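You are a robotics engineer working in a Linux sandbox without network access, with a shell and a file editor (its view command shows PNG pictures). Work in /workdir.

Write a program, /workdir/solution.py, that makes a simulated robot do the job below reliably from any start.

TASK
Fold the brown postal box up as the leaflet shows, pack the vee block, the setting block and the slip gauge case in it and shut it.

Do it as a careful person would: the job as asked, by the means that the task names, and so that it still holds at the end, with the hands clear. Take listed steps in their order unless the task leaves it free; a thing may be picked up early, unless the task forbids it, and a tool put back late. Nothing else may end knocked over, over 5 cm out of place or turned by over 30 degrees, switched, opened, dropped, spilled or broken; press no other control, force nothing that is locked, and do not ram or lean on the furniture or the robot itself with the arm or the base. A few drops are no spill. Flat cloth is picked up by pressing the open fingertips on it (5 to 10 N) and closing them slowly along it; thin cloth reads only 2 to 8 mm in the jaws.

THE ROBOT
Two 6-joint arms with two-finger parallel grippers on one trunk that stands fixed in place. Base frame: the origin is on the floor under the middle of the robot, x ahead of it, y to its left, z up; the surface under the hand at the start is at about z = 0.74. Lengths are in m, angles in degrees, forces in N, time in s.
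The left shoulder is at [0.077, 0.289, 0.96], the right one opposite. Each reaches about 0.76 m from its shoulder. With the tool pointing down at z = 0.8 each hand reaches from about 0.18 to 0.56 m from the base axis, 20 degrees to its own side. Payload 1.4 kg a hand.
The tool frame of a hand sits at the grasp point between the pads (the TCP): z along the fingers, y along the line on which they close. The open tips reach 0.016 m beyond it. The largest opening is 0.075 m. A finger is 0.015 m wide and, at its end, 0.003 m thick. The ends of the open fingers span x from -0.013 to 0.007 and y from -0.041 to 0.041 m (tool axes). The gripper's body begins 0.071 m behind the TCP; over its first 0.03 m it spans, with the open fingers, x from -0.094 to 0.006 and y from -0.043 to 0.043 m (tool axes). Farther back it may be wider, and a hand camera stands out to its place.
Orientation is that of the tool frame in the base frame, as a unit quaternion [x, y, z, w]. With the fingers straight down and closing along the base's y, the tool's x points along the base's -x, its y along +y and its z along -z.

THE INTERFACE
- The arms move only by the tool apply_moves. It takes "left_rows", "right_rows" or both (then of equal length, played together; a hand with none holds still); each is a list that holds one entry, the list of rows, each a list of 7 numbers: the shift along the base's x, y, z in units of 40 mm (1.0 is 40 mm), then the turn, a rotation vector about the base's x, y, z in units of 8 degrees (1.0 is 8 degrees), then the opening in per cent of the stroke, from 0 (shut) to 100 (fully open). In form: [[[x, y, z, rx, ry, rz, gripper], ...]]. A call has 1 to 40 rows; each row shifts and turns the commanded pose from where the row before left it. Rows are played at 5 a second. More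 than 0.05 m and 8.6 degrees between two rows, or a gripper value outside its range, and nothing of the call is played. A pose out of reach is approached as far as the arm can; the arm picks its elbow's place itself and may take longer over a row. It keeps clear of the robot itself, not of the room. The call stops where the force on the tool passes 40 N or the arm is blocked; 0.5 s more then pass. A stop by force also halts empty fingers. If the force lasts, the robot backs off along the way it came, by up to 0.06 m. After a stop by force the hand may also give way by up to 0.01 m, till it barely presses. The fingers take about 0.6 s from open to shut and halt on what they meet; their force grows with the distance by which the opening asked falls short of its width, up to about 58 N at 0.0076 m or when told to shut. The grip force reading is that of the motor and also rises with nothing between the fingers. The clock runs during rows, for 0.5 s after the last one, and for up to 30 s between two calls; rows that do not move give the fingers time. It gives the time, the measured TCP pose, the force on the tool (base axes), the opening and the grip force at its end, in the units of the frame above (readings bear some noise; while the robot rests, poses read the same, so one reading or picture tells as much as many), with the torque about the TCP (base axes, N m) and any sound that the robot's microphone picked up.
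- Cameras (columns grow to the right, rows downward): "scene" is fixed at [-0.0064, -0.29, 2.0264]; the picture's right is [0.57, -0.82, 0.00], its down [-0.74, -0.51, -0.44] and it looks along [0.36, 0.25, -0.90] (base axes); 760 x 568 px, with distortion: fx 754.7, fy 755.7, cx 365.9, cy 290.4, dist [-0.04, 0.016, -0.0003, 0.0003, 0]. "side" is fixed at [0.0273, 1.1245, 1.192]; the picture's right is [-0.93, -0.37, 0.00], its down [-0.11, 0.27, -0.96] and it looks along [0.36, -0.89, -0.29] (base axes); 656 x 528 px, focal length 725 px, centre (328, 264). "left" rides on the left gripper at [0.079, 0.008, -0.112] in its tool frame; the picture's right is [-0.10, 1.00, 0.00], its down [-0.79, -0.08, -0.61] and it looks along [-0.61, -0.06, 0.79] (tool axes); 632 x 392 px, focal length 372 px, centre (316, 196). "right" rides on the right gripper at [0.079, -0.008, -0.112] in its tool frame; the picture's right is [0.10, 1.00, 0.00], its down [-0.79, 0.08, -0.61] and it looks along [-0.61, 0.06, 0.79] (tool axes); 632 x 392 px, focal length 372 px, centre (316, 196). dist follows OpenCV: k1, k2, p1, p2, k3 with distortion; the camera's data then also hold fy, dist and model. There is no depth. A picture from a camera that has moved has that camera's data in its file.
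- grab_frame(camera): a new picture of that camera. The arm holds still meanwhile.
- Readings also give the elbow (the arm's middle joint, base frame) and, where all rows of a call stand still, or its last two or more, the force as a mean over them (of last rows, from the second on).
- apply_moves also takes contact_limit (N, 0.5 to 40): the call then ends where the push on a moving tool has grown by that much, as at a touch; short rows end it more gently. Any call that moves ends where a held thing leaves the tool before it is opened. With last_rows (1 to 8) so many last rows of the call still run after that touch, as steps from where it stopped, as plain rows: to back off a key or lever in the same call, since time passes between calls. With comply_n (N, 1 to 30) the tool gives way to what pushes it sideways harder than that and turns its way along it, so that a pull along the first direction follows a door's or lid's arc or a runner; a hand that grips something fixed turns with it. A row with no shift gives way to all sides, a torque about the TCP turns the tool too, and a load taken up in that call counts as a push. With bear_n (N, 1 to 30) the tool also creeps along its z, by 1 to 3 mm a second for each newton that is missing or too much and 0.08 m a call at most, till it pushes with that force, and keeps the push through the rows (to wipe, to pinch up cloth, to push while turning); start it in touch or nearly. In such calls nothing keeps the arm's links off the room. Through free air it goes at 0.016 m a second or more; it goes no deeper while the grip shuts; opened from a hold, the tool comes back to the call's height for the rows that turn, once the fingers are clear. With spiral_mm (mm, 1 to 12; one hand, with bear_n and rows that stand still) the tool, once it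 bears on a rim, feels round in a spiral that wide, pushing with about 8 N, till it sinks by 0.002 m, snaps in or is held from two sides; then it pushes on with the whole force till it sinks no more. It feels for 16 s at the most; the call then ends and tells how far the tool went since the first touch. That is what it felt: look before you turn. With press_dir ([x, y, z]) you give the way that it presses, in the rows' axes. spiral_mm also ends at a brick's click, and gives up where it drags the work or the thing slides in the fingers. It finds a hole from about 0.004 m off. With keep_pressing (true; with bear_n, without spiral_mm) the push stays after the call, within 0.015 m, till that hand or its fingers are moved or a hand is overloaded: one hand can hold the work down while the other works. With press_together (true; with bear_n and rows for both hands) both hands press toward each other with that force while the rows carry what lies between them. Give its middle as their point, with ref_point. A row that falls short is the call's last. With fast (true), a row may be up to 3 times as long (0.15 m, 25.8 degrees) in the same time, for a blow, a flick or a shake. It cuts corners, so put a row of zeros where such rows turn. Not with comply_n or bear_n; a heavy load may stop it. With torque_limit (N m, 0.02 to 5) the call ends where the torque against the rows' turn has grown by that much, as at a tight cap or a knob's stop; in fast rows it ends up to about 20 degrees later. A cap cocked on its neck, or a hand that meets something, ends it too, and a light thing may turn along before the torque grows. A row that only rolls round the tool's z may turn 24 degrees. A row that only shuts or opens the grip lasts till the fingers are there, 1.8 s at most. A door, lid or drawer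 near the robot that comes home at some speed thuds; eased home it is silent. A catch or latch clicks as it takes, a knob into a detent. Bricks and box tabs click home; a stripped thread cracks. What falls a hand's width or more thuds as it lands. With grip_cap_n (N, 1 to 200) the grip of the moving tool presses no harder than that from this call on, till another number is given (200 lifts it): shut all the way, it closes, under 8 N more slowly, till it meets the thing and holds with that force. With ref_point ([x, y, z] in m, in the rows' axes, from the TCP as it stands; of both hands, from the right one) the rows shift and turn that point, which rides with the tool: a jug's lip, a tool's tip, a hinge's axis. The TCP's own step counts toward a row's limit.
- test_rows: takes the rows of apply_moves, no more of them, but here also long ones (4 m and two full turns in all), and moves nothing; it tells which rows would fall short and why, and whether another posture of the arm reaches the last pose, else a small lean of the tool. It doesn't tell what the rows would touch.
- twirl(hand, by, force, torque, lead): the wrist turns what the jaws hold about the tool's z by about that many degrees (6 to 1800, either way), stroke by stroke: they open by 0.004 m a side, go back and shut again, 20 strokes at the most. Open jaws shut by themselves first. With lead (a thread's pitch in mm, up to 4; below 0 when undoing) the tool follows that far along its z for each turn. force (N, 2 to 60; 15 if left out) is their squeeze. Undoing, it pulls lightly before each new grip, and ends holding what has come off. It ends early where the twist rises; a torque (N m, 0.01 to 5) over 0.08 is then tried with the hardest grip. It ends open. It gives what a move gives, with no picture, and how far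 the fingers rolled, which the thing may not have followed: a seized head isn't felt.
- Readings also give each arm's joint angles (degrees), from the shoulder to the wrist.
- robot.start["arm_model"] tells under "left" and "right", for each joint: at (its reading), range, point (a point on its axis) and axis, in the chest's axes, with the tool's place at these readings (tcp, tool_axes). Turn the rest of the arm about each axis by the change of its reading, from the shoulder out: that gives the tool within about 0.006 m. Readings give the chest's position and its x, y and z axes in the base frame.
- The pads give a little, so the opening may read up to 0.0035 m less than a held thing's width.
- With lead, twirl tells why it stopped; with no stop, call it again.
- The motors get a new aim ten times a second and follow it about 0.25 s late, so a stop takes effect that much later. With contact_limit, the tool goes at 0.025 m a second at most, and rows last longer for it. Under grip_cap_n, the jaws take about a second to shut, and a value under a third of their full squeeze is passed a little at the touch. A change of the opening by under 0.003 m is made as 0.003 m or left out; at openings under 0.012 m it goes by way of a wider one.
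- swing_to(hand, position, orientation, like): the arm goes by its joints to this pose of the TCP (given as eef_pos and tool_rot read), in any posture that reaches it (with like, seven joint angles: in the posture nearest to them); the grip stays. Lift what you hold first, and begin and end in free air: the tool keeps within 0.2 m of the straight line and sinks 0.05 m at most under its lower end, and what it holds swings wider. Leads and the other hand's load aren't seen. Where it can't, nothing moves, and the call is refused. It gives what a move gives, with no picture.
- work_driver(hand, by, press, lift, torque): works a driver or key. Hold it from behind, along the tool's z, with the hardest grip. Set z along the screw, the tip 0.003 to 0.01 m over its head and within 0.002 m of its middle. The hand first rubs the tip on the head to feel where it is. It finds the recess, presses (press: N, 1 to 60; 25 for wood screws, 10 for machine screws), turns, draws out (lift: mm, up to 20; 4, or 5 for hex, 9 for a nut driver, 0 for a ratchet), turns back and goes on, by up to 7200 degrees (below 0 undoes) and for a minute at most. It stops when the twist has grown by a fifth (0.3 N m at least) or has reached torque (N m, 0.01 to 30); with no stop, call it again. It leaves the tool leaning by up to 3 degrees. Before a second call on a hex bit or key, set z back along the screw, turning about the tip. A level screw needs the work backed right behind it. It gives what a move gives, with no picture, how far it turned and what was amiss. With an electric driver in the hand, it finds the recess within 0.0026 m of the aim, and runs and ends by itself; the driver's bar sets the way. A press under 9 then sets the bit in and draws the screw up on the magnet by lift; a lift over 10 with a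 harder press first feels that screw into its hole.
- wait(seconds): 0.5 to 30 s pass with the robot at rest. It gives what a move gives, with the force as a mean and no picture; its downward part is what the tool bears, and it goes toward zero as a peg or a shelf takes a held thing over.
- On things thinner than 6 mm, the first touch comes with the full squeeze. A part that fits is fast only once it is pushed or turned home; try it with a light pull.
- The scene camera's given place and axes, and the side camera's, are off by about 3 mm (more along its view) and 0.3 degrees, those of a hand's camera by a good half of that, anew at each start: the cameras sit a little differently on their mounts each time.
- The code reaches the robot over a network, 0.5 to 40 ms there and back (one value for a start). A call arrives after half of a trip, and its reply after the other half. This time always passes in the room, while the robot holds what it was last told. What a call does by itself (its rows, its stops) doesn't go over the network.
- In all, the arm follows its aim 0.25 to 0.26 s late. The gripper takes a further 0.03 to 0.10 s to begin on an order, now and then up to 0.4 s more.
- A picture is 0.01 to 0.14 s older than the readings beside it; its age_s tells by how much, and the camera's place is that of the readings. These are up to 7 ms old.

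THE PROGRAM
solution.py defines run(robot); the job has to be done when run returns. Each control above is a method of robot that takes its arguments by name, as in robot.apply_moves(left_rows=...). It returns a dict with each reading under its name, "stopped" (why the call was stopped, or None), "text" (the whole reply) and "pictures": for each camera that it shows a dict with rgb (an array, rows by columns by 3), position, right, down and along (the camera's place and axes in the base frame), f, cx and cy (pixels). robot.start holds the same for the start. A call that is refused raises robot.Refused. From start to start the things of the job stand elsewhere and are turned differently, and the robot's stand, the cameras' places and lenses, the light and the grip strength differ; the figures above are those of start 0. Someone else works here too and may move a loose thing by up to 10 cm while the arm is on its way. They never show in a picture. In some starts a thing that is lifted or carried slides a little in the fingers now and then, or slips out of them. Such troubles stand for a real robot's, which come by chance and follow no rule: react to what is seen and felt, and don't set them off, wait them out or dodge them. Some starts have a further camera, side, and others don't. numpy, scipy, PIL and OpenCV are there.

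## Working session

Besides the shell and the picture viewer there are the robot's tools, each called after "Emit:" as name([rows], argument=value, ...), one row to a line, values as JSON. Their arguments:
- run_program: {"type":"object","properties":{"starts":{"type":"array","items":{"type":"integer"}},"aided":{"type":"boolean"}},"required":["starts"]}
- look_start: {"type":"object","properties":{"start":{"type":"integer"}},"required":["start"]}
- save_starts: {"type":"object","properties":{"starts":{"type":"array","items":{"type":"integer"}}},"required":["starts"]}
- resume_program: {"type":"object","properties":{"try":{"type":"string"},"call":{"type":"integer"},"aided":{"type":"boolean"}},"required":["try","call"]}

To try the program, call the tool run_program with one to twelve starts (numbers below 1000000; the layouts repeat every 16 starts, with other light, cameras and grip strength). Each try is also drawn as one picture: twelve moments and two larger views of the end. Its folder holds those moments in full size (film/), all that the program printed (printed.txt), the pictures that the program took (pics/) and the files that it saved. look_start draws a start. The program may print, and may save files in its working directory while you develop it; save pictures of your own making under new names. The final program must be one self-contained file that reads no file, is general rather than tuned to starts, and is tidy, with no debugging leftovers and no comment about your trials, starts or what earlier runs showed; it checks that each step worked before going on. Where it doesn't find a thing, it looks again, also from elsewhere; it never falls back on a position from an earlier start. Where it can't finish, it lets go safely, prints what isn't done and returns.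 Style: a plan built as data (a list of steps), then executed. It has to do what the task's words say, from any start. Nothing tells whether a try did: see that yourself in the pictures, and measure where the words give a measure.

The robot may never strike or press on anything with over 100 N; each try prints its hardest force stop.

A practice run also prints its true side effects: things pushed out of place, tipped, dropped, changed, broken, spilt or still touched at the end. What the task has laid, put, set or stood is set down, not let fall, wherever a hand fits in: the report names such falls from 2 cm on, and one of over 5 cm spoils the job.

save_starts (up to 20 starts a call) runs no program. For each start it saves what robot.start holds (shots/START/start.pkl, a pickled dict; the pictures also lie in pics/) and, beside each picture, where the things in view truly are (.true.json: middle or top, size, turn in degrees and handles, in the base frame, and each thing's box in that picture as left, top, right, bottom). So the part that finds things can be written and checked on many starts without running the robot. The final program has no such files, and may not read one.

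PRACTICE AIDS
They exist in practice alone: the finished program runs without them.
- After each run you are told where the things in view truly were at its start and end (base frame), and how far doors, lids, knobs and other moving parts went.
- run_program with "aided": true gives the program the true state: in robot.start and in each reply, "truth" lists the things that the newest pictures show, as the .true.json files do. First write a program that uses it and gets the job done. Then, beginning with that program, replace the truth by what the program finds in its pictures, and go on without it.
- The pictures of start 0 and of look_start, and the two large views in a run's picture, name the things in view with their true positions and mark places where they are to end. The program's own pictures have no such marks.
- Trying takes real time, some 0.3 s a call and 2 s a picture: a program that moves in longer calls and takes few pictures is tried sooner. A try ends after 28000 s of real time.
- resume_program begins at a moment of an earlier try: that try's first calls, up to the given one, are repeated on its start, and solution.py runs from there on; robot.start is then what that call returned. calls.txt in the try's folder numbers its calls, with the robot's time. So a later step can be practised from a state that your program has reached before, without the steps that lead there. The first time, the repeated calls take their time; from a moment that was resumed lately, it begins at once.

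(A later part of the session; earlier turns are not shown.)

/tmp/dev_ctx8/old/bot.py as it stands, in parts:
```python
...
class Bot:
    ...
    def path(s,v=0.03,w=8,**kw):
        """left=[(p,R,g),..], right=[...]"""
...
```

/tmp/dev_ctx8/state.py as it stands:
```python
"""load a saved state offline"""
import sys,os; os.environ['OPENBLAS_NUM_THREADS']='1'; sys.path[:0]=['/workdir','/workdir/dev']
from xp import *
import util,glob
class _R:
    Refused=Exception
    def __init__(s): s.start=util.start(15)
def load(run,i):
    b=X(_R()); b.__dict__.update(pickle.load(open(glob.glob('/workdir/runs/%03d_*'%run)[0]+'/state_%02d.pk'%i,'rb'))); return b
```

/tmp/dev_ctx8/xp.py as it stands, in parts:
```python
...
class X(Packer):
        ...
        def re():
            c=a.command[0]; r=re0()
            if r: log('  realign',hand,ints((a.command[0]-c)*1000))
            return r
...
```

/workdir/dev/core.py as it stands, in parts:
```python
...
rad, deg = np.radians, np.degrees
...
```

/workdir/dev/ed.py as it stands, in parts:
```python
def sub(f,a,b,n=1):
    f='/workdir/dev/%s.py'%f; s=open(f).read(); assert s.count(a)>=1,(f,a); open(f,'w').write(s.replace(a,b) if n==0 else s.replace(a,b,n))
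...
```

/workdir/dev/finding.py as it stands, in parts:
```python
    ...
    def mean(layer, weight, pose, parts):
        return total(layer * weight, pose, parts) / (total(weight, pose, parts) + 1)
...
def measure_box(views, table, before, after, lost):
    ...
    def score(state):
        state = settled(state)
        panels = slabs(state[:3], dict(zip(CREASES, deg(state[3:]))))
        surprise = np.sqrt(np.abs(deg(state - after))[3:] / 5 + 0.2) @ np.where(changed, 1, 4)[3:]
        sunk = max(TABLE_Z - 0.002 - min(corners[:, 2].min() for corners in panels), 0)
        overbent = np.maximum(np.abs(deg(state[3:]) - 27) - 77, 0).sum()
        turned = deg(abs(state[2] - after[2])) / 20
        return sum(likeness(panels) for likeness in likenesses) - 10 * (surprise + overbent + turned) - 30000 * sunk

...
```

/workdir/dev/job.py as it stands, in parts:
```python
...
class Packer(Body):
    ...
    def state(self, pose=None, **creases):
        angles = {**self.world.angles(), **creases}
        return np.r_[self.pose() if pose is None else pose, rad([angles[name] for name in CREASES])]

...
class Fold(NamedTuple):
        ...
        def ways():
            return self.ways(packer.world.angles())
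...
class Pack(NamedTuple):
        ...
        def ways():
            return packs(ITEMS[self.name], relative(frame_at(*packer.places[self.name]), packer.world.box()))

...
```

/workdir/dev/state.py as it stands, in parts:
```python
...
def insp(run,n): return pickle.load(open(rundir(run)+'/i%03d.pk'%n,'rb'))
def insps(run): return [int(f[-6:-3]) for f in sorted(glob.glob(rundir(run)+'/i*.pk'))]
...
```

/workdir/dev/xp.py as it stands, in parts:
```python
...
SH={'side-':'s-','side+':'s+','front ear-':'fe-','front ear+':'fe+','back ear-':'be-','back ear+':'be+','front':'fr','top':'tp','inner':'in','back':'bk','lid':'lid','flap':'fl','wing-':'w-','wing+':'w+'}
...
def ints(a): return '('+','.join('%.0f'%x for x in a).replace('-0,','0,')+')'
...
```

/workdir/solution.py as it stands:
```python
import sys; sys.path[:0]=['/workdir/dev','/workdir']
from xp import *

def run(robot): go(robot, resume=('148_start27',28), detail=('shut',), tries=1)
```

```bash
cd /workdir && cat dev/xp.py && cat dev/mock.py dev/sol.sh dev/ed.py
```

```text
"""development harness: logging subclass of Packer; AIDED uses the truth for the box"""
from job import *
import job, pickle, time
np.set_printoptions(precision=1,suppress=True,linewidth=200)
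TN={'left side':'side-','right side':'side+','left back ear':'back ear-','right back ear':'back ear+','left front ear':'front ear-','right front ear':'front ear+','back wall':'back','front wall':'front','lid':'lid','lid flap':'flap','wall top':'top','inner wall':'inner','left lid wing':'wing-','right lid wing':'wing+'}
SH={'side-':'s-','side+':'s+','front ear-':'fe-','front ear+':'fe+','back ear-':'be-','back ear+':'be+','front':'fr','top':'tp','inner':'in','back':'bk','lid':'lid','flap':'fl','wing-':'w-','wing+':'w+'}
FINE=[]
def tangles(T): return {TN[t['name'][17:]]:t['now'] for t in T if t['name'][17:] in TN}
def tthing(T,n='brown postal box'):
    b=[t for t in T if t['name']==n]
    return np.array([*b[0]['centre'][:2],rad(b[0]['yaw']+90*(n=='vee block'))]) if b else None
def ints(a): return '('+','.join('%.0f'%x for x in a).replace('-0,','0,')+')'
def overlay(W,v):
    W.aim(v); pts,px,n,sw,free=W.edges(v); im=(255*(v.rgb[...,::-1]/255.)**.7).astype(np.uint8)
    for (x,y),f in zip(px,free): cv2.circle(im,(int(round(x)),int(round(y))),1,(255,0,0) if f else (0,0,255),-1)
    return im
def push(arm):
    p,R,points,axes=arm.chain.forward(arm.q)
    return np.linalg.lstsq(np.cross(axes,p+TIP*R[:,2]-points)/STIFFNESS[:,None],arm.goal-arm.q,rcond=None)[0]
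def _restore(c,d):
    c.__dict__.update(d)
    if 'ahead' not in d: c.old=True; c.ahead=c.inverse(c.foot+[.32,0,.8],DOWN)[0]
Chain.__setstate__=_restore
def world(chains,x,P,table):
    """a World from saved x, P, also of the old model"""
    W=World(chains); W.table=table; T=np.eye(len(x))
    for h in HANDS:
        if getattr(chains[h],'old',0): f=W.at[h+' foot'].start; T[f:f+3,W.at[h+' joints']]=chains[h].jacobian(chains[h].ahead)[:3]
    W.x,W.P=T@x,T@P@T.T; return W
def log(*a):
    with open('log.txt','a') as f: print(*a,file=f)
job.print=log
class X(Packer):
    n=0; mock=False; aided=False; detail=(); step=''; index=0
    def __init__(s,robot):
        super().__init__(robot); s.T={}; s.shown={}; s.t0=time.time(); s.batch=[]; s.peak=0
    def note(s,reply):
        for t in reply.get('truth') or []: s.T[t['name']]=t
    @property
    def truth(s): return list(s.T.values())
    def take(s,reply):
        super().take(reply); s.note(reply); s.peak=max([s.peak]+[np.linalg.norm(reply[h+'_ft_force']) for h in HANDS])
        for l in reply.get('text','').split('\n'):
            if l.strip() and not s.mock and not l.startswith(('left joints','right joints','stops so','head pan','left_','right_','t:','chest','truth')): log('  TEXT',l[:200])
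    def view(s,c,reply=None):
        reply=reply or s.robot.grab_frame(camera=c); s.note(reply); v=super().view(c,reply); s.n+=1; v.n=s.n
        if not s.mock:
            p=dict(reply['pictures'][c]); p['rgb']=cv2.imencode('.png',p['rgb'])[1]
            pickle.dump(dict(name=c,pic=p,q=v.q,cast=v.cast,clear=np.packbits(v.clear>0),truth=s.truth,x=s.world.x.copy(),P=s.world.P.copy(),step=s.step,t=s.reply['t']),open(f'v{s.n:03d}.pk','wb'))
        return v
    def true_state(s):
        x=s.state(**tangles(s.truth)); b=tthing(s.truth)
        if b is not None: b[2]=x[2]+wrap(b[2]-x[2]); x[:3]=b
        return x
    def diff(s,a,b,least=1.5):
        Rb=Rz(deg(b[2])); d=a-b
        return 'box%s'%ints([*(Rb.T@[*d[:2],0])[:2]*1000,deg(d[2])]),[k for k in SH if abs(deg(d[3+CREASES.index(k)]))>least]
    def st(s,tag,*hs):
        Rb,tb=s.world.box(); A=tangles(s.truth); ch=[k for k in SH if k in A and abs(A[k]-s.shown.get(k,0))>1.5]; s.shown.update({k:A[k] for k in ch})
        log(tag,*[f"{h[0]} d{ints(Rb.T@(s.measured(h).tip-s.wanted(h).tip)*1000)} F{ints(Rb.T@push(s.arms[h]))} g{s.arms[h].opening*1000:.0f}/{s.reply[h+'_finger_force']:.0f} a{ints(deg(Rb.T@unspin(s.measured(h).R@s.wanted(h).R.T)))}"+(" R"+ints(Rb.T@s.reply[h+"_ft_force"]) if np.linalg.norm(s.reply[h+"_ft_force"])>18 else "") for h in hs],s.diff(s.true_state(),s.state())[0],' '.join(f'{SH[k]}={A[k]:.0f}' for k in ch if k not in FINE),*[f'{A[k]:.1f}' for k in FINE],*([ints(10*on_panel('inner',A,38.6)[0][1:])] if 'inner' in FINE else []))
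    def follow(s,hand,keys):
        if not any(d in s.step for d in s.detail): return super().follow(hand,keys)
        for k in keys: super().follow(hand,[k]); s.st('   '+ints(relative((k.R,k.tip),s.world.box())[1]*1000),hand)
    def work(s,ways,choice,item=None,outcome=None):
        k=ways()[choice.index][1][1] if choice.index is not None else None
        log('  %s %s%s room %.0f merit %.0f (%s) #%s'%(getattr(ways,'func',ways).__qualname__.replace('.<locals>','').replace('Packer.',''),choice.hand,'' if not item else ' '+item,choice.room,choice.merit,choice.why,choice.index),ints([*s.pose()[:2]*1000,deg(s.pose()[2])]))
        super().work(ways,choice,item,outcome)
        if item and not s.mock and 'by_' in str(ways): s.view('scene'); log('    ',ints(ways.args[:2]) if 'push' in str(ways) else '',ints(s.places[item][:3]*[1000,1000,57.3]),'->',ints(tthing(s.truth,item)*[1000,1000,57.3]) if s.T else '')
        if s.mock and item and 'push' in str(ways):
            t=s.T[item]; t['centre']=list(np.array(t['centre'])+Rz(deg(s.places[item][2])+ways.args[0]+np.random.normal(0,10))[:,0]*ways.args[1]/1000*np.random.uniform(.6,1.1)); t['yaw']+=np.random.normal(0,20); log('    ',ints(ways.args[:2]),ints(np.array(t['centre'])*1000))
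        elif s.mock and item:
            K=ways()[choice.index][1]; F=s.world.box(); a,b=K[1].within(F),K[-1].within(F); t=s.T[item]; dy=deg(unspin(b.R@a.R.T)[2])
            t['centre']=list(b.tip+Rz(dy)@(np.array(t['centre'])-a.tip)); t['yaw']=deg(bearing(b.R[:,1]))+90*(item!='vee block'); log('    ',ints(a.tip[:2]*1000),'->',ints(b.tip[:2]*1000))
    def sight(s,hand,item=None):
        a=relative((np.eye(3),s.measured(hand).tip),s.world.box())[1]; was=s.places.get(item)
        if not s.mock: super().sight(hand,item)
        d=(relative((np.eye(3),s.measured(hand).tip),s.world.box())[1]-a)*1000 if not item else (s.places[item]-was)[:3]*[1000,1000,57]
        if abs(d).max()>2.5: log('    sight v%d corr'%s.n,ints(d))
    def inspect(s,before,after):
        n=s.n; x,P=s.world.x.copy(),s.world.P.copy()
        if s.mock: s.world.reset(slice(0,17),after,[.001,.001]+[.01]*15); return
        try: super().inspect(before,after)
        finally: pickle.dump(dict(views=list(range(n+1,s.n+1)),before=before,after=after,x=x,P=P,table=s.world.table,leaflet=s.leaflet,chains=s.world.chains,true=s.true_state(),est=s.state(),step=s.step,places=s.places),open(f'i{n+1:03d}.pk','wb'))
        t=s.true_state(); e=s.state(); bx,ch=s.diff(np.r_[e[:3],t[3:]],np.r_[after[:3],getattr(s,'was',before)[3:]],3); s.was=t; eb,ec=s.diff(e,t,5); g=lambda x,k:deg(x[3+CREASES.index(k)])
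        ec=[k for k in ec if before[3+CREASES.index(k)]!=after[3+CREASES.index(k)] or (abs(g(e,k)-g(t,k))>14 and k not in ('top','inner'))]
        log('    => i%d'%(n+1),bx,*[f'{SH[k]}={g(t,k):.0f}' for k in ch],'peak %.0f'%s.peak,*(['| err',*[f'{SH[k]}{g(e,k)-g(t,k):+.0f}' for k in ec]] if ec else [])); s.peak=0
    def spot_items(s,view):
        if not s.mock:
            r=super().spot_items(view)
            for n in r:
                if s.places[n][3] and n in s.step: R,t=relative(frame_at(*s.places[n]),s.world.box()); log('    lies at',ints([*t[:2]*1000,deg(unspin(R)[2])]),'v%d'%s.n)
            return r
        s.places.update({n:np.r_[tthing(s.truth,n),CARD*(math.dist(tthing(s.truth,n)[:2],s.pose()[:2])<.07)] for n in ITEMS}); return set(ITEMS)
    def save(s):
        pickle.dump({k:v for k,v in s.__dict__.items() if k not in ('robot','reply','view')},open('state_%02d.pk'%s.index,'wb'))
_attempt=job.attempt
def attempt(b,step):
    W=[s.what for s in PLAN]; i=W.index(step.what) if step.what in W else b.index; b.step,b.index=step.what,i
    log('%d %s  t=%.1f call=%d real=%.0f'%(i,step.what,b.reply['t'],b.robot.count,time.time()-b.t0))
    if not b.attempts[step.what] and step.what in W: b.calls=b.robot.count; b.save()
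    _attempt(b,step)
job.attempt=attempt
class Counted:
    def __init__(s,r): s.r=r; s.count=0; s.start=r.start; s.Refused=r.Refused
    def __getattr__(s,k):
        def f(**a): s.count+=1; return getattr(s.r,k)(**a)
        return f
def go(robot,aided=False,resume=None,last=99,detail=(),plan=None,tries=None):
    plan=[s._replace(tries=tries or s.tries) for s in plan or PLAN]
    if resume:
        S=pickle.load(open('/workdir/shots/15/start.pkl','rb'))
        for k in ('arm_model','chest position'): robot.start.setdefault(k,S[k])
        waited='left_joint angles' not in robot.start
        if waited: robot.start.update(robot.wait(seconds=.5))
    b=X(Counted(robot))
    if resume:
        b.__dict__.update(pickle.load(open('/workdir/runs/%s/state_%02d.pk'%resume,'rb'))); b.__dict__.pop('packed',0); b.world=world(b.world.chains,b.world.x,b.world.P,getattr(b.world,'table',getattr(b,'table',0))); b.t0=time.time(); [setattr(c,'old',0) for c in b.world.chains.values()]; [setattr(a,'unsure',True) for a in b.arms.values()]; b.robot.count=b.calls+waited; b.index=[s.what for s in PLAN].index(b.step); b.step=''
    b.aided,b.detail,b.mock=aided,detail,type(robot).__name__=='Mock'
    left=execute(b,plan[b.index:last+1])
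    log('LEFT',[s.what for s in left[:1]],'t=%.0f real=%.0f'%(b.reply['t'],time.time()-b.t0)); print('left:',[s.what for s in left[:1]])
    return b
"""kinematic dry run: python3 dev/mock.py START..."""
import sys,os; os.environ['OPENBLAS_NUM_THREADS']='1'; sys.path[:0]=['/workdir','/workdir/dev']
from util import start,truth
from core import *
import vision,motion,job,xp
cv2.setNumThreads(1)
motion.LAG=motion.LAG*1e-3
vision.World.fit=lambda *a:1
vision.World.fit_mount=lambda *a:None
for n in ('pinched','gripped','set_down','trim','feel','borne'): setattr(motion.Body,n,lambda s,h:None)
def survey(s):
    v=s.view('scene',s.robot.start); s.map_room([v]); s.world.reset(slice(0,3),xp.tthing(s.truth),[.001]*3)
    for hand in sorted(HANDS, key=lambda hand: -abs(s.measured(hand).tip[1])): s.park(hand)
    s.view=lambda *a:v; s.locate(*job.ITEMS); s.ready=True
xp.X.survey=survey
class Mock:
    class Refused(Exception): pass
    def __init__(s,n):
        s.start=start(n); s.T=list(truth(n).values()); s.start['truth']=s.T; s.state=dict(s.start); s.t=0;s.calls=0
        for k,nm in enumerate(job.ITEMS):
            if nm not in truth(n): s.T.append(dict(name=nm,centre=[.42,-.27,.75],yaw=10))
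        s.ch={h:Chain(s.start['arm_model'][h],np.array(s.start['chest position'])) for h in HANDS}
        s.pose={h:s.ch[h].forward(s.ch[h].q0)[:2] for h in HANDS}
    def rep(s):
        s.calls+=1
        for h in HANDS:
            q,_=s.ch[h].inverse(*s.pose[h]); j=np.zeros(7); j[s.ch[h].used]=deg(q)
            s.state[h+'_joint angles']=list(j); s.state[h+'_eef_pos']=list(s.pose[h][0])
        s.state['t']=s.t; s.state['text']='heard: click, click'
        return dict(s.state)
    def apply_moves(s,left_rows=None,right_rows=None,**k):
        for h,rows in (('left',left_rows),('right',right_rows)):
            for r in (rows[0] if rows else []):
                p,R=s.pose[h]; s.pose[h]=(p+np.array(r[:3])*.04,spin(rad(np.array(r[3:6])*8))@R); s.state[h+'_gripper_width']=r[6]*.00075
        s.t+=.5+.2*len((left_rows or right_rows)[0])
        return s.rep()
    def swing_to(s,**k): raise s.Refused()
    def wait(s,seconds): s.t+=seconds; return s.rep()
    def grab_frame(s,camera): return dict(pictures=s.start['pictures'],truth=s.T)
def one(n):
    d=f'/tmp/mock/{n}'; os.makedirs(d,exist_ok=True); os.chdir(d); open('log.txt','w')
    try: xp.go(Mock(n))
    except Exception:
        import traceback; xp.log(traceback.format_exc()[-900:])
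    return open('log.txt').read()
if __name__=='__main__':
    from multiprocessing import get_context
    N=list(map(int,sys.argv[1:]))
    with get_context('fork').Pool(2) as p: R=p.map(one,N,1)
    for n,r in zip(N,R):
        if len(N)==1: print(r)
        else: print(n,'moves',r.count('move_box'),'aside',r.count('by_grip'),r.count('by_push'),'tight',[l.split('room')[1][:25] for l in r.split('\n') if re.search(r'room (-\w+|[0-2]) ',l)][:3],'|',[l for l in r.split('\n') if ': ' in l][:2],r.strip().split('\n')[-1])
#!/bin/bash
cat > /workdir/solution.py <<F
import sys; sys.path[:0]=['/workdir/dev','/workdir']
from xp import *
$2
def run(robot): go(robot, $1)
F
def sub(f,a,b,n=1):
    f='/workdir/dev/%s.py'%f; s=open(f).read(); assert s.count(a)>=1,(f,a); open(f,'w').write(s.replace(a,b) if n==0 else s.replace(a,b,n))
def between(f,a,b,new):
    f='/workdir/dev/%s.py'%f; s=open(f).read(); i=s.index(a); j=s.index(b,i); open(f,'w').write(s[:i]+new+s[j:])
```

```bash
cd /workdir && python3 - <<'E'
import sys; sys.path.insert(0,'dev')
from ed import *
sub('finding',"""        turned = deg(abs(state[2] - after[2])) / 20
""","""        turned = np.interp(deg(abs(state[2] - after[2])), [0, 120, 140], [0, 6, 300])
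""")
sub('xp',"""        elif s.mock and item:
""","""        elif s.mock and item and 'touch' in str(ways):
            t=s.T[item]; c=np.array(t['centre']); c[:2]+=(ways.args[0]-c[:2])*np.random.uniform(.5,1); t['centre']=list(c); t['yaw']+=np.random.normal(0,15); log('    ',ints(c*1000))
        elif s.mock and item:
""")
E
cat dev/ev2.py; (time python3 dev/mock.py 10 2) 2>&1 | cut -c1-300
```

```text
"""ev2.py RUNS STEPREGEX CREASES : re-inspect offline with the present leaves; print errors"""
import sys; sys.path.insert(0,'/workdir/dev')
from state import *
from state import _R
cv2.setNumThreads(1)
def one(a):
    run,n=a; I=insp(run,n); b=Packer(_R()); b.world=W=world(I['chains'],I['x'],I['P'],I['table']); b.leaflet,b.places=I['leaflet'],I['places']
    V={v.name:v for v in (ld(run,k)[0] for k in I['views'][-3:])}
    for v in V.values(): W.aim(v)
    b.view=lambda c:V[c]; b.park_both=lambda:0; b.level=lambda:False; r=[]; m=W.misfit; W.misfit=lambda v:(r.append(m(v)) or r[-1])
    after=I['after'].copy(); step=[s for s in PLAN if s.what==I['step']][0]
    if (after[3:]!=I['before'][3:]).any():
        for k,x in step.leaves.items(): after[3+CREASES.index(k)]=rad(x)
    t0=time.time(); ok=False
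    with suppress(Trouble): b.inspect(I['before'],after); ok=True
    return run,n,I['step'],I['true'],I['est'],W.x[:17].copy(),ok,r,time.time()-t0
if __name__=='__main__':
    from multiprocessing import get_context
    jobs=[]
    for d in sorted(glob.glob('/workdir/runs/*_start*')):
        run=int(d.split('/')[-1][:3]),int(d.split('start')[-1])
        if run[0] in eval(sys.argv[1]) or run in eval(sys.argv[1]):
            for n in insps(run):
                I=insp(run,n)
                if re.search(sys.argv[2],I['step']) and ((I['after'][3:]!=I['before'][3:]).any() or len(sys.argv)>4): jobs.append((run,n))
    with get_context('fork').Pool(2) as p: R=p.map(one,jobs,1)
    def val(x,k): return sum(deg(x[3+list(map(SH.get,CREASES)).index(j)]) for j in k.split('&'))
    K=sys.argv[3].split(','); last=None
    for run,n,step,t,o,e,ok,r,dt in R:
        print('\n%d_%d'%run if run!=last else ' |',n,*['%s%.0f:%+.0f>%+.0f'%(k[:2],val(t,k),val(o,k)-val(t,k),val(e,k)-val(t,k)) for k in K],*(['LOST' if ok else 'FAIL','%.2f'%r[-1],ints([*(e-t)[:2]*1000,deg(e-t)[2]]),'%.0fs'%dt] if len(r)>1 else []),end=''); last=run
    print('\ntime %.1f'%np.mean([r[-1] for r in R]))
left: []
left: []
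10 moves 7 aside 6 0 tight [' 2 merit 99 (joints 7) #7'] | [] LEFT [] t=854 real=55
2 moves 5 aside 6 0 tight [] | [] LEFT [] t=872 real=48

real	0m55.368s
user	1m37.170s
sys	0m5.025s
```

```bash
cd /workdir && cat > dev/ev3.py <<'E'
"""ev3.py RUNS [STEPREGEX] : re-inspect offline; print only notable changes / big errors"""
import sys; sys.path.insert(0,'/workdir/dev')
from ev2 import *
if __name__=='__main__':
    from multiprocessing import get_context
    jobs=[]
    for d in sorted(glob.glob('/workdir/runs/*_start*')):
        run=int(d.split('/')[-1][:3]),int(d.split('start')[-1])
        if run[0] in eval(sys.argv[1]) or run in eval(sys.argv[1]):
            jobs+=[(run,n) for n in insps(run) if re.search(sys.argv[2] if len(sys.argv)>2 else '',insp(run,n)['step']) and insp(run,n)['step'] in [s.what for s in PLAN]]
    with get_context('fork').Pool(2) as p: R=p.map(one,jobs,1)
    for run,n,step,t,o,e,ok,r,dt in R:
        a,b=deg(o-t)[3:],deg(e-t)[3:]; K=[i for i in range(14) if abs(abs(a[i])-abs(b[i]))>8]; pb=np.r_[(e-t)[:2]*1000,deg(e-t)[2]]
        if K or not ok or abs(pb).max()>25: print('%d_%d'%run,n,step[:18],*['%s%.0f:%+.0f>%+.0f'%(SH[CREASES[i]],deg(t[3+i]),a[i],b[i]) for i in K],'' if ok else 'FAIL','%.3f'%r[-1],ints(pb) if abs(pb).max()>25 else '')
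    print(len(R),'time %.1f'%np.mean([r[-1] for r in R]))
E
dev/sol.sh ""; (nice -n 19 python3 dev/ev3.py "((148,22),(148,26),(148,29),(148,31))" > /tmp/ev3.txt 2>&1 &)
```

```text
(no output)
```

Emit:
run_program(starts=[26,27,29,18,20,21,33,35], aided=true)

```text
start 26: the simulator could not run this start; take another

start 27: the program did not end by itself; ended at 108 s after 70 calls; force stops 0; side effects: none; picture: runs/159_start27/film.png
truly, at the start (base frame, m): brown postal box middle [0.358, 0.062, 0.741], turned -75.0 degrees; vee block middle [0.449, -0.068, 0.752], turned 95.0 degrees; brown postal box inside top [0.36, 0.063, 0.743], turned -75.0 degrees; setting block middle [0.509, -0.147, 0.75], turned 166.0 degrees; slip gauge case middle [0.603, -0.093, 0.751], turned 35.0 degrees; brown postal box left side middle [0.332, 0.159, 0.741], turned to 0.0 degrees (shut 90.0, open 0.0); brown postal box left front ear middle [0.244, 0.135, 0.741], turned to 0.0 degrees (shut 90.0, open 0.0); brown postal box front wall middle [0.271, 0.038, 0.741], turned to -0.0 degrees (shut 90.0, open 0.0); brown postal box wall top middle [0.249, 0.033, 0.741], turned to 0.0 degrees (shut 90.0, open 0.0); brown postal box left back ear middle [0.419, 0.182, 0.741], turned to 0.0 degrees (shut 90.0, open 0.0); brown postal box inner wall middle [0.228, 0.027, 0.741], turned to 0.0 degrees (shut 90.0, open 0.0); brown postal box back wall middle [0.446, 0.086, 0.741], turned to -0.0 degrees (shut 90.0, open 0.0); brown postal box right front ear middle [0.296, -0.059, 0.741], turned to 0.0 degrees (shut 90.0, open 0.0); brown postal box right side middle [0.385, -0.035, 0.741], turned to 0.0 degrees (shut 90.0, open 0.0); brown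 postal box left lid wing middle [0.507, 0.197, 0.741], turned to 0.0 degrees (shut 90.0, open 0.0); brown postal box right back ear middle [0.471, -0.011, 0.741], turned to 0.0 degrees (shut 90.0, open 0.0)
truly, at the end (base frame, m): brown postal box middle [0.349, 0.05, 0.742], turned -70.0 degrees; vee block middle [0.426, -0.22, 0.752], turned 103.0 degrees; brown postal box inside top [0.351, 0.051, 0.743], turned -70.0 degrees; setting block middle [0.509, -0.147, 0.75], turned 166.0 degrees; slip gauge case middle [0.603, -0.093, 0.751], turned 35.0 degrees; brown postal box left back ear middle [0.394, 0.173, 0.757], turned to 44.6 degrees (shut 90.0, open 0.0); brown postal box right front ear middle [0.297, -0.075, 0.742], turned to 0.0 degrees (shut 90.0, open 0.0); brown postal box left side middle [0.315, 0.145, 0.742], turned to -0.0 degrees (shut 90.0, open 0.0); brown postal box left lid wing middle [0.487, 0.196, 0.742], turned to 0.0 degrees (shut 90.0, open 0.0); brown postal box right side middle [0.383, -0.044, 0.742], turned to -0.0 degrees (shut 90.0, open 0.0); brown postal box left front ear middle [0.229, 0.114, 0.742], turned to 0.0 degrees (shut 90.0, open 0.0); brown postal box inner wall middle [0.222, 0.005, 0.742], turned to -0.0 degrees (shut 90.0, open 0.0); brown postal box wall top middle [0.243, 0.012, 0.742], turned to -0.0 degrees (shut 90.0, open 0.0); brown postal box front wall middle [0.264, 0.02, 0.742], turned to -0.0 degrees (shut 90.0, open 0.0); brown postal box back wall middle [0.435, 0.081, 0.742], turned to -0.0 degrees (shut 90.0, open 0.0); brown postal box right back ear middle [0.468, -0.014, 0.742], turned to 0.0 degrees (shut 90.0, open 0.0)
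truly, parts that move: brown postal box left side turns from 90 (shut) to 0 (open) degrees: 0 at the start, 0 to 0 on the way, -0 at the end; brown postal box left front ear turns from 90 (shut) to 0 (open) degrees: 0 at the start, 0 to 0 on the way, 0 at the end; brown postal box front wall turns from 90 (shut) to 0 (open) degrees: -0 at the start, -0 to -0 on the way, -0 at the end; brown postal box wall top turns from 90 (shut) to 0 (open) degrees: 0 at the start, 0 to 0 on the way, -0 at the end; brown postal box left back ear turns from 90 (shut) to 0 (open) degrees: 0 at the start, 0 to 59.5 on the way, 44.6 at the end; brown postal box inner wall turns from 90 (shut) to 0 (open) degrees: 0 at the start, 0 to 0 on the way, -0 at the end; brown postal box back wall turns from 90 (shut) to 0 (open) degrees: -0 at the start, -0 to -0 on the way, -0 at the end; brown postal box right front ear turns from 90 (shut) to 0 (open) degrees: 0 at the start, 0 to 0 on the way, 0 at the end

start 29: the simulator could not run this start; take another

start 18: the program ran to its end; ended at 1584 s after 537 calls; force stops 0; side effects: none; picture: runs/159_start18/film.png
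truly, at the start (base frame, m): brown postal box middle [0.536, 0.079, 0.741], turned 134.0 degrees; vee block middle [0.641, -0.195, 0.752], turned 4.0 degrees; brown postal box inside top [0.535, 0.078, 0.743], turned 134.0 degrees; setting block middle [0.576, -0.114, 0.75], turned 121.0 degrees; slip gauge case middle [0.718, -0.002, 0.751], turned 96.0 degrees; brown postal box right back ear middle [0.402, 0.088, 0.741], turned to 0.0 degrees (shut 90.0, open 0.0); brown postal box right lid wing middle [0.345, 0.019, 0.741], turned to 0.0 degrees (shut 90.0, open 0.0); brown postal box right side middle [0.466, 0.151, 0.741], turned to 0.0 degrees (shut 90.0, open 0.0); brown postal box lid middle [0.41, -0.044, 0.741], turned to -0.0 degrees (shut 90.0, open 0.0); brown postal box back wall middle [0.471, 0.015, 0.741], turned to -0.0 degrees (shut 90.0, open 0.0); brown postal box lid flap middle [0.352, -0.101, 0.741], turned to -0.0 degrees (shut 90.0, open 0.0); brown postal box right front ear middle [0.532, 0.215, 0.741], turned to -0.0 degrees (shut 90.0, open 0.0); brown postal box left lid wing middle [0.472, -0.111, 0.741], turned to 0.0 degrees (shut 90.0, open 0.0); brown postal box left back ear middle [0.542, -0.056, 0.741], turned to 0.0 degrees (shut 90.0, open 0.0); brown postal box front wall middle [0.601, 0.142, 0.741], turned to -0.0 degrees (shut 90.0, open 0.0); brown postal box wall top middle [0.617, 0.158, 0.741], turned to -0.0 degrees (shut 90.0, open 0.0)
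truly, at the end (base frame, m): brown postal box middle [0.439, 0.068, 0.741], turned -13.0 degrees; vee block middle [0.473, 0.039, 0.755], turned -13.0 degrees; brown postal box inside top [0.44, 0.07, 0.743], turned -13.0 degrees; setting block middle [0.405, 0.051, 0.753], turned 168.0 degrees; slip gauge case middle [0.45, 0.101, 0.754], turned -13.0 degrees; brown postal box left back ear middle [0.397, 0.149, 0.759], turned to 89.4 degrees (shut 90.0, open 0.0); brown postal box back wall middle [0.456, 0.139, 0.761], turned to 86.9 degrees (shut 90.0, open 0.0); brown postal box left lid wing middle [0.366, 0.091, 0.762], turned to 93.0 degrees (shut 90.0, open 0.0); brown postal box left side middle [0.361, 0.087, 0.761], turned to 92.0 degrees (shut 90.0, open 0.0); brown postal box wall top middle [0.424, 0.002, 0.779], turned to 90.0 degrees (shut 90.0, open 0.0); brown postal box left front ear middle [0.368, 0.015, 0.759], turned to 89.5 degrees (shut 90.0, open 0.0); brown postal box front wall middle [0.423, -0.002, 0.761], turned to 89.2 degrees (shut 90.0, open 0.0); brown postal box lid middle [0.441, 0.075, 0.776], turned to 95.9 degrees (shut 90.0, open 0.0); brown postal box inner wall middle [0.424, 0.005, 0.761], turned to 88.9 degrees (shut 90.0, open 0.0); brown postal box right back ear middle [0.513, 0.121, 0.76], turned to 89.3 degrees (shut 90.0, open 0.0); brown postal box lid flap middle [0.426, 0.01, 0.758], turned to 83.4 degrees (shut 90.0, open 0.0)
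truly, parts that move: brown postal box right back ear turns from 90 (shut) to 0 (open) degrees: 0 at the start, -35.7 to 89.3 on the way, 89.3 at the end; brown postal box right lid wing turns from 90 (shut) to 0 (open) degrees: 0 at the start, 0 to 147.3 on the way, 93.9 at the end; brown postal box right side turns from 90 (shut) to 0 (open) degrees: 0 at the start, 0 to 149.5 on the way, 90.5 at the end; brown postal box lid turns from 90 (shut) to 0 (open) degrees: -0 at the start, -0.8 to 95.9 on the way, 95.9 at the end; brown postal box back wall turns from 90 (shut) to 0 (open) degrees: -0 at the start, -0.2 to 90.7 on the way, 86.9 at the end; brown postal box lid flap turns from 90 (shut) to 0 (open) degrees: -0 at the start, -1.5 to 88.6 on the way, 83.4 at the end; brown postal box right front ear turns from 90 (shut) to 0 (open) degrees: -0 at the start, -31.6 to 91.4 on the way, 89.5 at the end; brown postal box left lid wing turns from 90 (shut) to 0 (open) degrees: 0 at the start, 0 to 138.4 on the way, 93 at the end
left: []

start 20: the program ran to its end; ended at 1767 s after 596 calls; force stops 0; side effects: none; picture: runs/159_start20/film.png
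truly, at the start (base frame, m): brown postal box middle [0.377, 0.148, 0.741], turned -55.0 degrees; vee block middle [0.652, -0.135, 0.752], turned -51.0 degrees; brown postal box inside top [0.378, 0.149, 0.743], turned -55.0 degrees; setting block middle [0.594, -0.062, 0.75], turned -152.0 degrees; slip gauge case middle [0.717, -0.023, 0.751], turned 67.0 degrees; brown postal box left side middle [0.319, 0.23, 0.741], turned to 0.0 degrees (shut 90.0, open 0.0); brown postal box left back ear middle [0.393, 0.282, 0.741], turned to 0.0 degrees (shut 90.0, open 0.0); brown postal box left front ear middle [0.244, 0.177, 0.741], turned to 0.0 degrees (shut 90.0, open 0.0); brown postal box back wall middle [0.451, 0.2, 0.741], turned to -0.0 degrees (shut 90.0, open 0.0); brown postal box front wall middle [0.303, 0.096, 0.741], turned to -0.0 degrees (shut 90.0, open 0.0); brown postal box wall top middle [0.284, 0.083, 0.741], turned to 0.0 degrees (shut 90.0, open 0.0); brown postal box inner wall middle [0.266, 0.07, 0.741], turned to 0.0 degrees (shut 90.0, open 0.0); brown postal box right side middle [0.435, 0.066, 0.741], turned to 0.0 degrees (shut 90.0, open 0.0); brown postal box left lid wing middle [0.471, 0.326, 0.741], turned to 0.0 degrees (shut 90.0, open 0.0); brown postal box lid middle [0.521, 0.25, 0.741], turned to 0.0 degrees (shut 90.0, open 0.0); brown postal box right back ear middle [0.508, 0.118, 0.741], turned to 0.0 degrees (shut 90.0, open 0.0)
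truly, at the end (base frame, m): brown postal box middle [0.4, 0.148, 0.741], turned -2.0 degrees; vee block middle [0.441, 0.124, 0.755], turned -91.0 degrees; brown postal box inside top [0.4, 0.15, 0.743], turned -2.0 degrees; setting block middle [0.364, 0.123, 0.753], turned 179.0 degrees; slip gauge case middle [0.403, 0.187, 0.754], turned -1.0 degrees; brown postal box left back ear middle [0.343, 0.219, 0.76], turned to 89.4 degrees (shut 90.0, open 0.0); brown postal box back wall middle [0.403, 0.221, 0.761], turned to 86.9 degrees (shut 90.0, open 0.0); brown postal box right back ear middle [0.462, 0.214, 0.76], turned to 89.3 degrees (shut 90.0, open 0.0); brown postal box left lid wing middle [0.324, 0.156, 0.762], turned to 91.8 degrees (shut 90.0, open 0.0); brown postal box lid middle [0.4, 0.155, 0.776], turned to 95.7 degrees (shut 90.0, open 0.0); brown postal box left side middle [0.319, 0.151, 0.761], turned to 91.8 degrees (shut 90.0, open 0.0); brown postal box right lid wing middle [0.476, 0.15, 0.762], turned to 93.0 degrees (shut 90.0, open 0.0); brown postal box right side middle [0.481, 0.145, 0.761], turned to 90.3 degrees (shut 90.0, open 0.0); brown postal box wall top middle [0.397, 0.08, 0.779], turned to 89.9 degrees (shut 90.0, open 0.0); brown postal box left front ear middle [0.34, 0.082, 0.76], turned to 89.5 degrees (shut 90.0, open 0.0); brown postal box lid flap middle [0.397, 0.088, 0.759], turned to 83.6 degrees (shut 90.0, open 0.0)
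truly, parts that move: brown postal box left side turns from 90 (shut) to 0 (open) degrees: 0 at the start, 0 to 148.1 on the way, 91.8 at the end; brown postal box left back ear turns from 90 (shut) to 0 (open) degrees: 0 at the start, -27.4 to 89.4 on the way, 89.4 at the end; brown postal box left front ear turns from 90 (shut) to 0 (open) degrees: 0 at the start, -34.9 to 92.3 on the way, 89.5 at the end; brown postal box back wall turns from 90 (shut) to 0 (open) degrees: -0 at the start, -0.2 to 90.7 on the way, 86.9 at the end; brown postal box front wall turns from 90 (shut) to 0 (open) degrees: -0 at the start, -0.2 to 90.7 on the way, 89.2 at the end; brown postal box wall top turns from 90 (shut) to 0 (open) degrees: 0 at the start, 0 to 98 on the way, 89.9 at the end; brown postal box inner wall turns from 90 (shut) to 0 (open) degrees: 0 at the start, 0 to 111 on the way, 89 at the end; brown postal box right side turns from 90 (shut) to 0 (open) degrees: 0 at the start, 0 to 150 on the way, 90.3 at the end
left: []

start 21: the simulator could not run this start; take another

start 33: the program ran to its end; ended at 1421 s after 474 calls; force stops 0; side effects: none; picture: runs/159_start33/film.png
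truly, at the start (base frame, m): brown postal box middle [0.343, 0.082, 0.741], turned 138.0 degrees; vee block middle [0.474, 0.008, 0.752], turned 50.0 degrees; brown postal box inside top [0.342, 0.08, 0.743], turned 138.0 degrees; setting block middle [0.447, -0.17, 0.75], turned 129.0 degrees; slip gauge case middle [0.571, -0.044, 0.751], turned 41.0 degrees; brown postal box left lid wing middle [0.291, -0.112, 0.741], turned to 0.0 degrees (shut 90.0, open 0.0); brown postal box left back ear middle [0.358, -0.052, 0.741], turned to 0.0 degrees (shut 90.0, open 0.0); brown postal box lid middle [0.225, -0.05, 0.741], turned to -0.0 degrees (shut 90.0, open 0.0); brown postal box back wall middle [0.282, 0.014, 0.741], turned to -0.0 degrees (shut 90.0, open 0.0); brown postal box lid flap middle [0.171, -0.11, 0.741], turned to -0.0 degrees (shut 90.0, open 0.0); brown postal box right back ear middle [0.208, 0.082, 0.741], turned to 0.0 degrees (shut 90.0, open 0.0); brown postal box right side middle [0.268, 0.149, 0.741], turned to 0.0 degrees (shut 90.0, open 0.0); brown postal box left side middle [0.418, 0.014, 0.741], turned to 0.0 degrees (shut 90.0, open 0.0); brown postal box right lid wing middle [0.156, 0.009, 0.741], turned to 0.0 degrees (shut 90.0, open 0.0); brown postal box right front ear middle [0.329, 0.217, 0.741], turned to 0.0 degrees (shut 90.0, open 0.0); brown postal box front wall middle [0.403, 0.149, 0.741], turned to -0.0 degrees (shut 90.0, open 0.0)
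truly, at the end (base frame, m): brown postal box middle [0.401, 0.072, 0.741], turned -13.0 degrees; vee block middle [0.43, 0.039, 0.755], turned -13.0 degrees; brown postal box inside top [0.401, 0.073, 0.743], turned -13.0 degrees; setting block middle [0.365, 0.052, 0.753], turned 167.0 degrees; slip gauge case middle [0.408, 0.109, 0.754], turned -13.0 degrees; brown postal box left back ear middle [0.359, 0.152, 0.759], turned to 89.4 degrees (shut 90.0, open 0.0); box leaflet middle [0.606, 0.417, 0.873], turned -43.0 degrees; brown postal box back wall middle [0.418, 0.142, 0.761], turned to 86.9 degrees (shut 90.0, open 0.0); brown postal box left lid wing middle [0.328, 0.094, 0.762], turned to 93.5 degrees (shut 90.0, open 0.0); brown postal box left side middle [0.322, 0.09, 0.761], turned to 92.0 degrees (shut 90.0, open 0.0); brown postal box wall top middle [0.385, 0.005, 0.779], turned to 89.8 degrees (shut 90.0, open 0.0); brown postal box lid middle [0.402, 0.079, 0.776], turned to 95.9 degrees (shut 90.0, open 0.0); brown postal box front wall middle [0.384, 0.002, 0.761], turned to 89.2 degrees (shut 90.0, open 0.0); brown postal box inner wall middle [0.386, 0.009, 0.761], turned to 89.1 degrees (shut 90.0, open 0.0); brown postal box right front ear middle [0.441, -0.008, 0.76], turned to 89.5 degrees (shut 90.0, open 0.0); brown postal box lid flap middle [0.387, 0.013, 0.758], turned to 83.4 degrees (shut 90.0, open 0.0)
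truly, parts that move: brown postal box left lid wing turns from 90 (shut) to 0 (open) degrees: 0 at the start, 0 to 142.3 on the way, 93.5 at the end; brown postal box left back ear turns from 90 (shut) to 0 (open) degrees: 0 at the start, -68.2 to 89.4 on the way, 89.4 at the end; brown postal box lid turns from 90 (shut) to 0 (open) degrees: -0 at the start, -0.9 to 95.9 on the way, 95.9 at the end; brown postal box back wall turns from 90 (shut) to 0 (open) degrees: -0 at the start, -0.3 to 90.7 on the way, 86.9 at the end; brown postal box lid flap turns from 90 (shut) to 0 (open) degrees: -0 at the start, -1.5 to 88.3 on the way, 83.4 at the end; brown postal box right back ear turns from 90 (shut) to 0 (open) degrees: 0 at the start, -36.5 to 89.3 on the way, 89.3 at the end; brown postal box right side turns from 90 (shut) to 0 (open) degrees: 0 at the start, 0 to 145.6 on the way, 90.7 at the end; brown postal box left side turns from 90 (shut) to 0 (open) degrees: 0 at the start, -0.1 to 157.1 on the way, 92 at the end
left: []

start 35: the program ran to its end; ended at 1480 s after 498 calls; force stops 0; side effects: none; picture: runs/159_start35/film.png
truly, at the start (base frame, m): brown postal box middle [0.397, 0.093, 0.741], turned -73.0 degrees; vee block middle [0.354, -0.113, 0.752], turned 177.0 degrees; brown postal box inside top [0.398, 0.093, 0.743], turned -73.0 degrees; setting block middle [0.438, -0.135, 0.75], turned -26.0 degrees; slip gauge case middle [0.566, -0.158, 0.751], turned -71.0 degrees; brown postal box left front ear middle [0.28, 0.162, 0.741], turned to -0.0 degrees (shut 90.0, open 0.0); brown postal box front wall middle [0.31, 0.067, 0.741], turned to -0.0 degrees (shut 90.0, open 0.0); brown postal box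 wall top middle [0.288, 0.06, 0.741], turned to -0.0 degrees (shut 90.0, open 0.0); brown postal box left side middle [0.368, 0.189, 0.741], turned to 0.0 degrees (shut 90.0, open 0.0); brown postal box inner wall middle [0.267, 0.054, 0.741], turned to -0.0 degrees (shut 90.0, open 0.0); brown postal box right front ear middle [0.338, -0.03, 0.741], turned to 0.0 degrees (shut 90.0, open 0.0); brown postal box left back ear middle [0.454, 0.215, 0.741], turned to 0.0 degrees (shut 90.0, open 0.0); brown postal box back wall middle [0.484, 0.119, 0.741], turned to -0.0 degrees (shut 90.0, open 0.0); brown postal box right side middle [0.426, -0.004, 0.741], turned to 0.0 degrees (shut 90.0, open 0.0); brown postal box right back ear middle [0.512, 0.023, 0.741], turned to 0.0 degrees (shut 90.0, open 0.0); brown postal box left lid wing middle [0.542, 0.231, 0.741], turned to 0.0 degrees (shut 90.0, open 0.0)
truly, at the end (base frame, m): brown postal box middle [0.44, 0.072, 0.741], turned -13.0 degrees; vee block middle [0.467, 0.035, 0.755], turned 77.0 degrees; brown postal box inside top [0.44, 0.074, 0.743], turned -13.0 degrees; setting block middle [0.403, 0.05, 0.753], turned -13.0 degrees; slip gauge case middle [0.449, 0.111, 0.754], turned -10.0 degrees; brown postal box left back ear middle [0.398, 0.153, 0.759], turned to 89.4 degrees (shut 90.0, open 0.0); brown postal box back wall middle [0.457, 0.143, 0.761], turned to 86.9 degrees (shut 90.0, open 0.0); brown postal box left lid wing middle [0.367, 0.095, 0.762], turned to 92.7 degrees (shut 90.0, open 0.0); brown postal box left side middle [0.361, 0.091, 0.761], turned to 92.0 degrees (shut 90.0, open 0.0); brown postal box wall top middle [0.424, 0.006, 0.779], turned to 89.9 degrees (shut 90.0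, open 0.0); brown postal box lid middle [0.441, 0.079, 0.776], turned to 95.9 degrees (shut 90.0, open 0.0); brown postal box left front ear middle [0.368, 0.019, 0.759], turned to 89.5 degrees (shut 90.0, open 0.0); brown postal box front wall middle [0.423, 0.003, 0.761], turned to 89.2 degrees (shut 90.0, open 0.0); brown postal box right back ear middle [0.514, 0.125, 0.76], turned to 89.3 degrees (shut 90.0, open 0.0); brown postal box inner wall middle [0.425, 0.009, 0.761], turned to 89.0 degrees (shut 90.0, open 0.0); brown postal box lid flap middle [0.426, 0.014, 0.758], turned to 83.5 degrees (shut 90.0, open 0.0)
truly, parts that move: brown postal box left front ear turns from 90 (shut) to 0 (open) degrees: -0 at the start, -39 to 90.6 on the way, 89.5 at the end; brown postal box front wall turns from 90 (shut) to 0 (open) degrees: -0 at the start, -0 to 90.8 on the way, 89.2 at the end; brown postal box wall top turns from 90 (shut) to 0 (open) degrees: -0 at the start, -0 to 97.9 on the way, 89.9 at the end; brown postal box left side turns from 90 (shut) to 0 (open) degrees: 0 at the start, 0 to 146.9 on the way, 92 at the end; brown postal box inner wall turns from 90 (shut) to 0 (open) degrees: -0 at the start, -0 to 112.1 on the way, 89 at the end; brown postal box right front ear turns from 90 (shut) to 0 (open) degrees: 0 at the start, -35.7 to 91.9 on the way, 89.5 at the end; brown postal box left back ear turns from 90 (shut) to 0 (open) degrees: 0 at the start, -30 to 89.4 on the way, 89.4 at the end; brown postal box back wall turns from 90 (shut) to 0 (open) degrees: -0 at the start, -0.1 to 90.7 on the way, 86.9 at the end
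left: []
```

```bash
cd /workdir; free -m; cat /sys/fs/cgroup/memory.max /sys/fs/cgroup/memory.events 2>/dev/null; df -h /workdir | tail -1; ls -d runs/159*; tail -n 4 runs/159_start27/log.txt; cat runs/159_start27/printed.txt | tail; tail -n 3 runs/159_start27/calls.txt | cut -c1-200; cat /tmp/ev3.txt; ps aux | grep ev3 | head
```

```text
               total        used        free      shared  buff/cache   available
Mem:            3984        1448        2032          13         755        2536
Swap:              0           0           0
/dev/vda        252G   13G   69G  16% /
runs/159_start18
runs/159_start20
runs/159_start21
runs/159_start26
runs/159_start27
runs/159_start29
runs/159_start33
runs/159_start35
      (449,-68,185) -> (426,-220,193)
    => i22 box(1,0,-0) peak 10
  move_box.by_grip left room 26 merit 114 (joints) #13 (360,64,-75)
haul the side- up: the fingers did not close on the card
68 107.4 s grab_frame
69 107.5 s grab_frame
70 107.6 s grab_frame
agent    26223  0.0  0.0   4320  2688 ?        S    16:27   0:00 grep ev3
```

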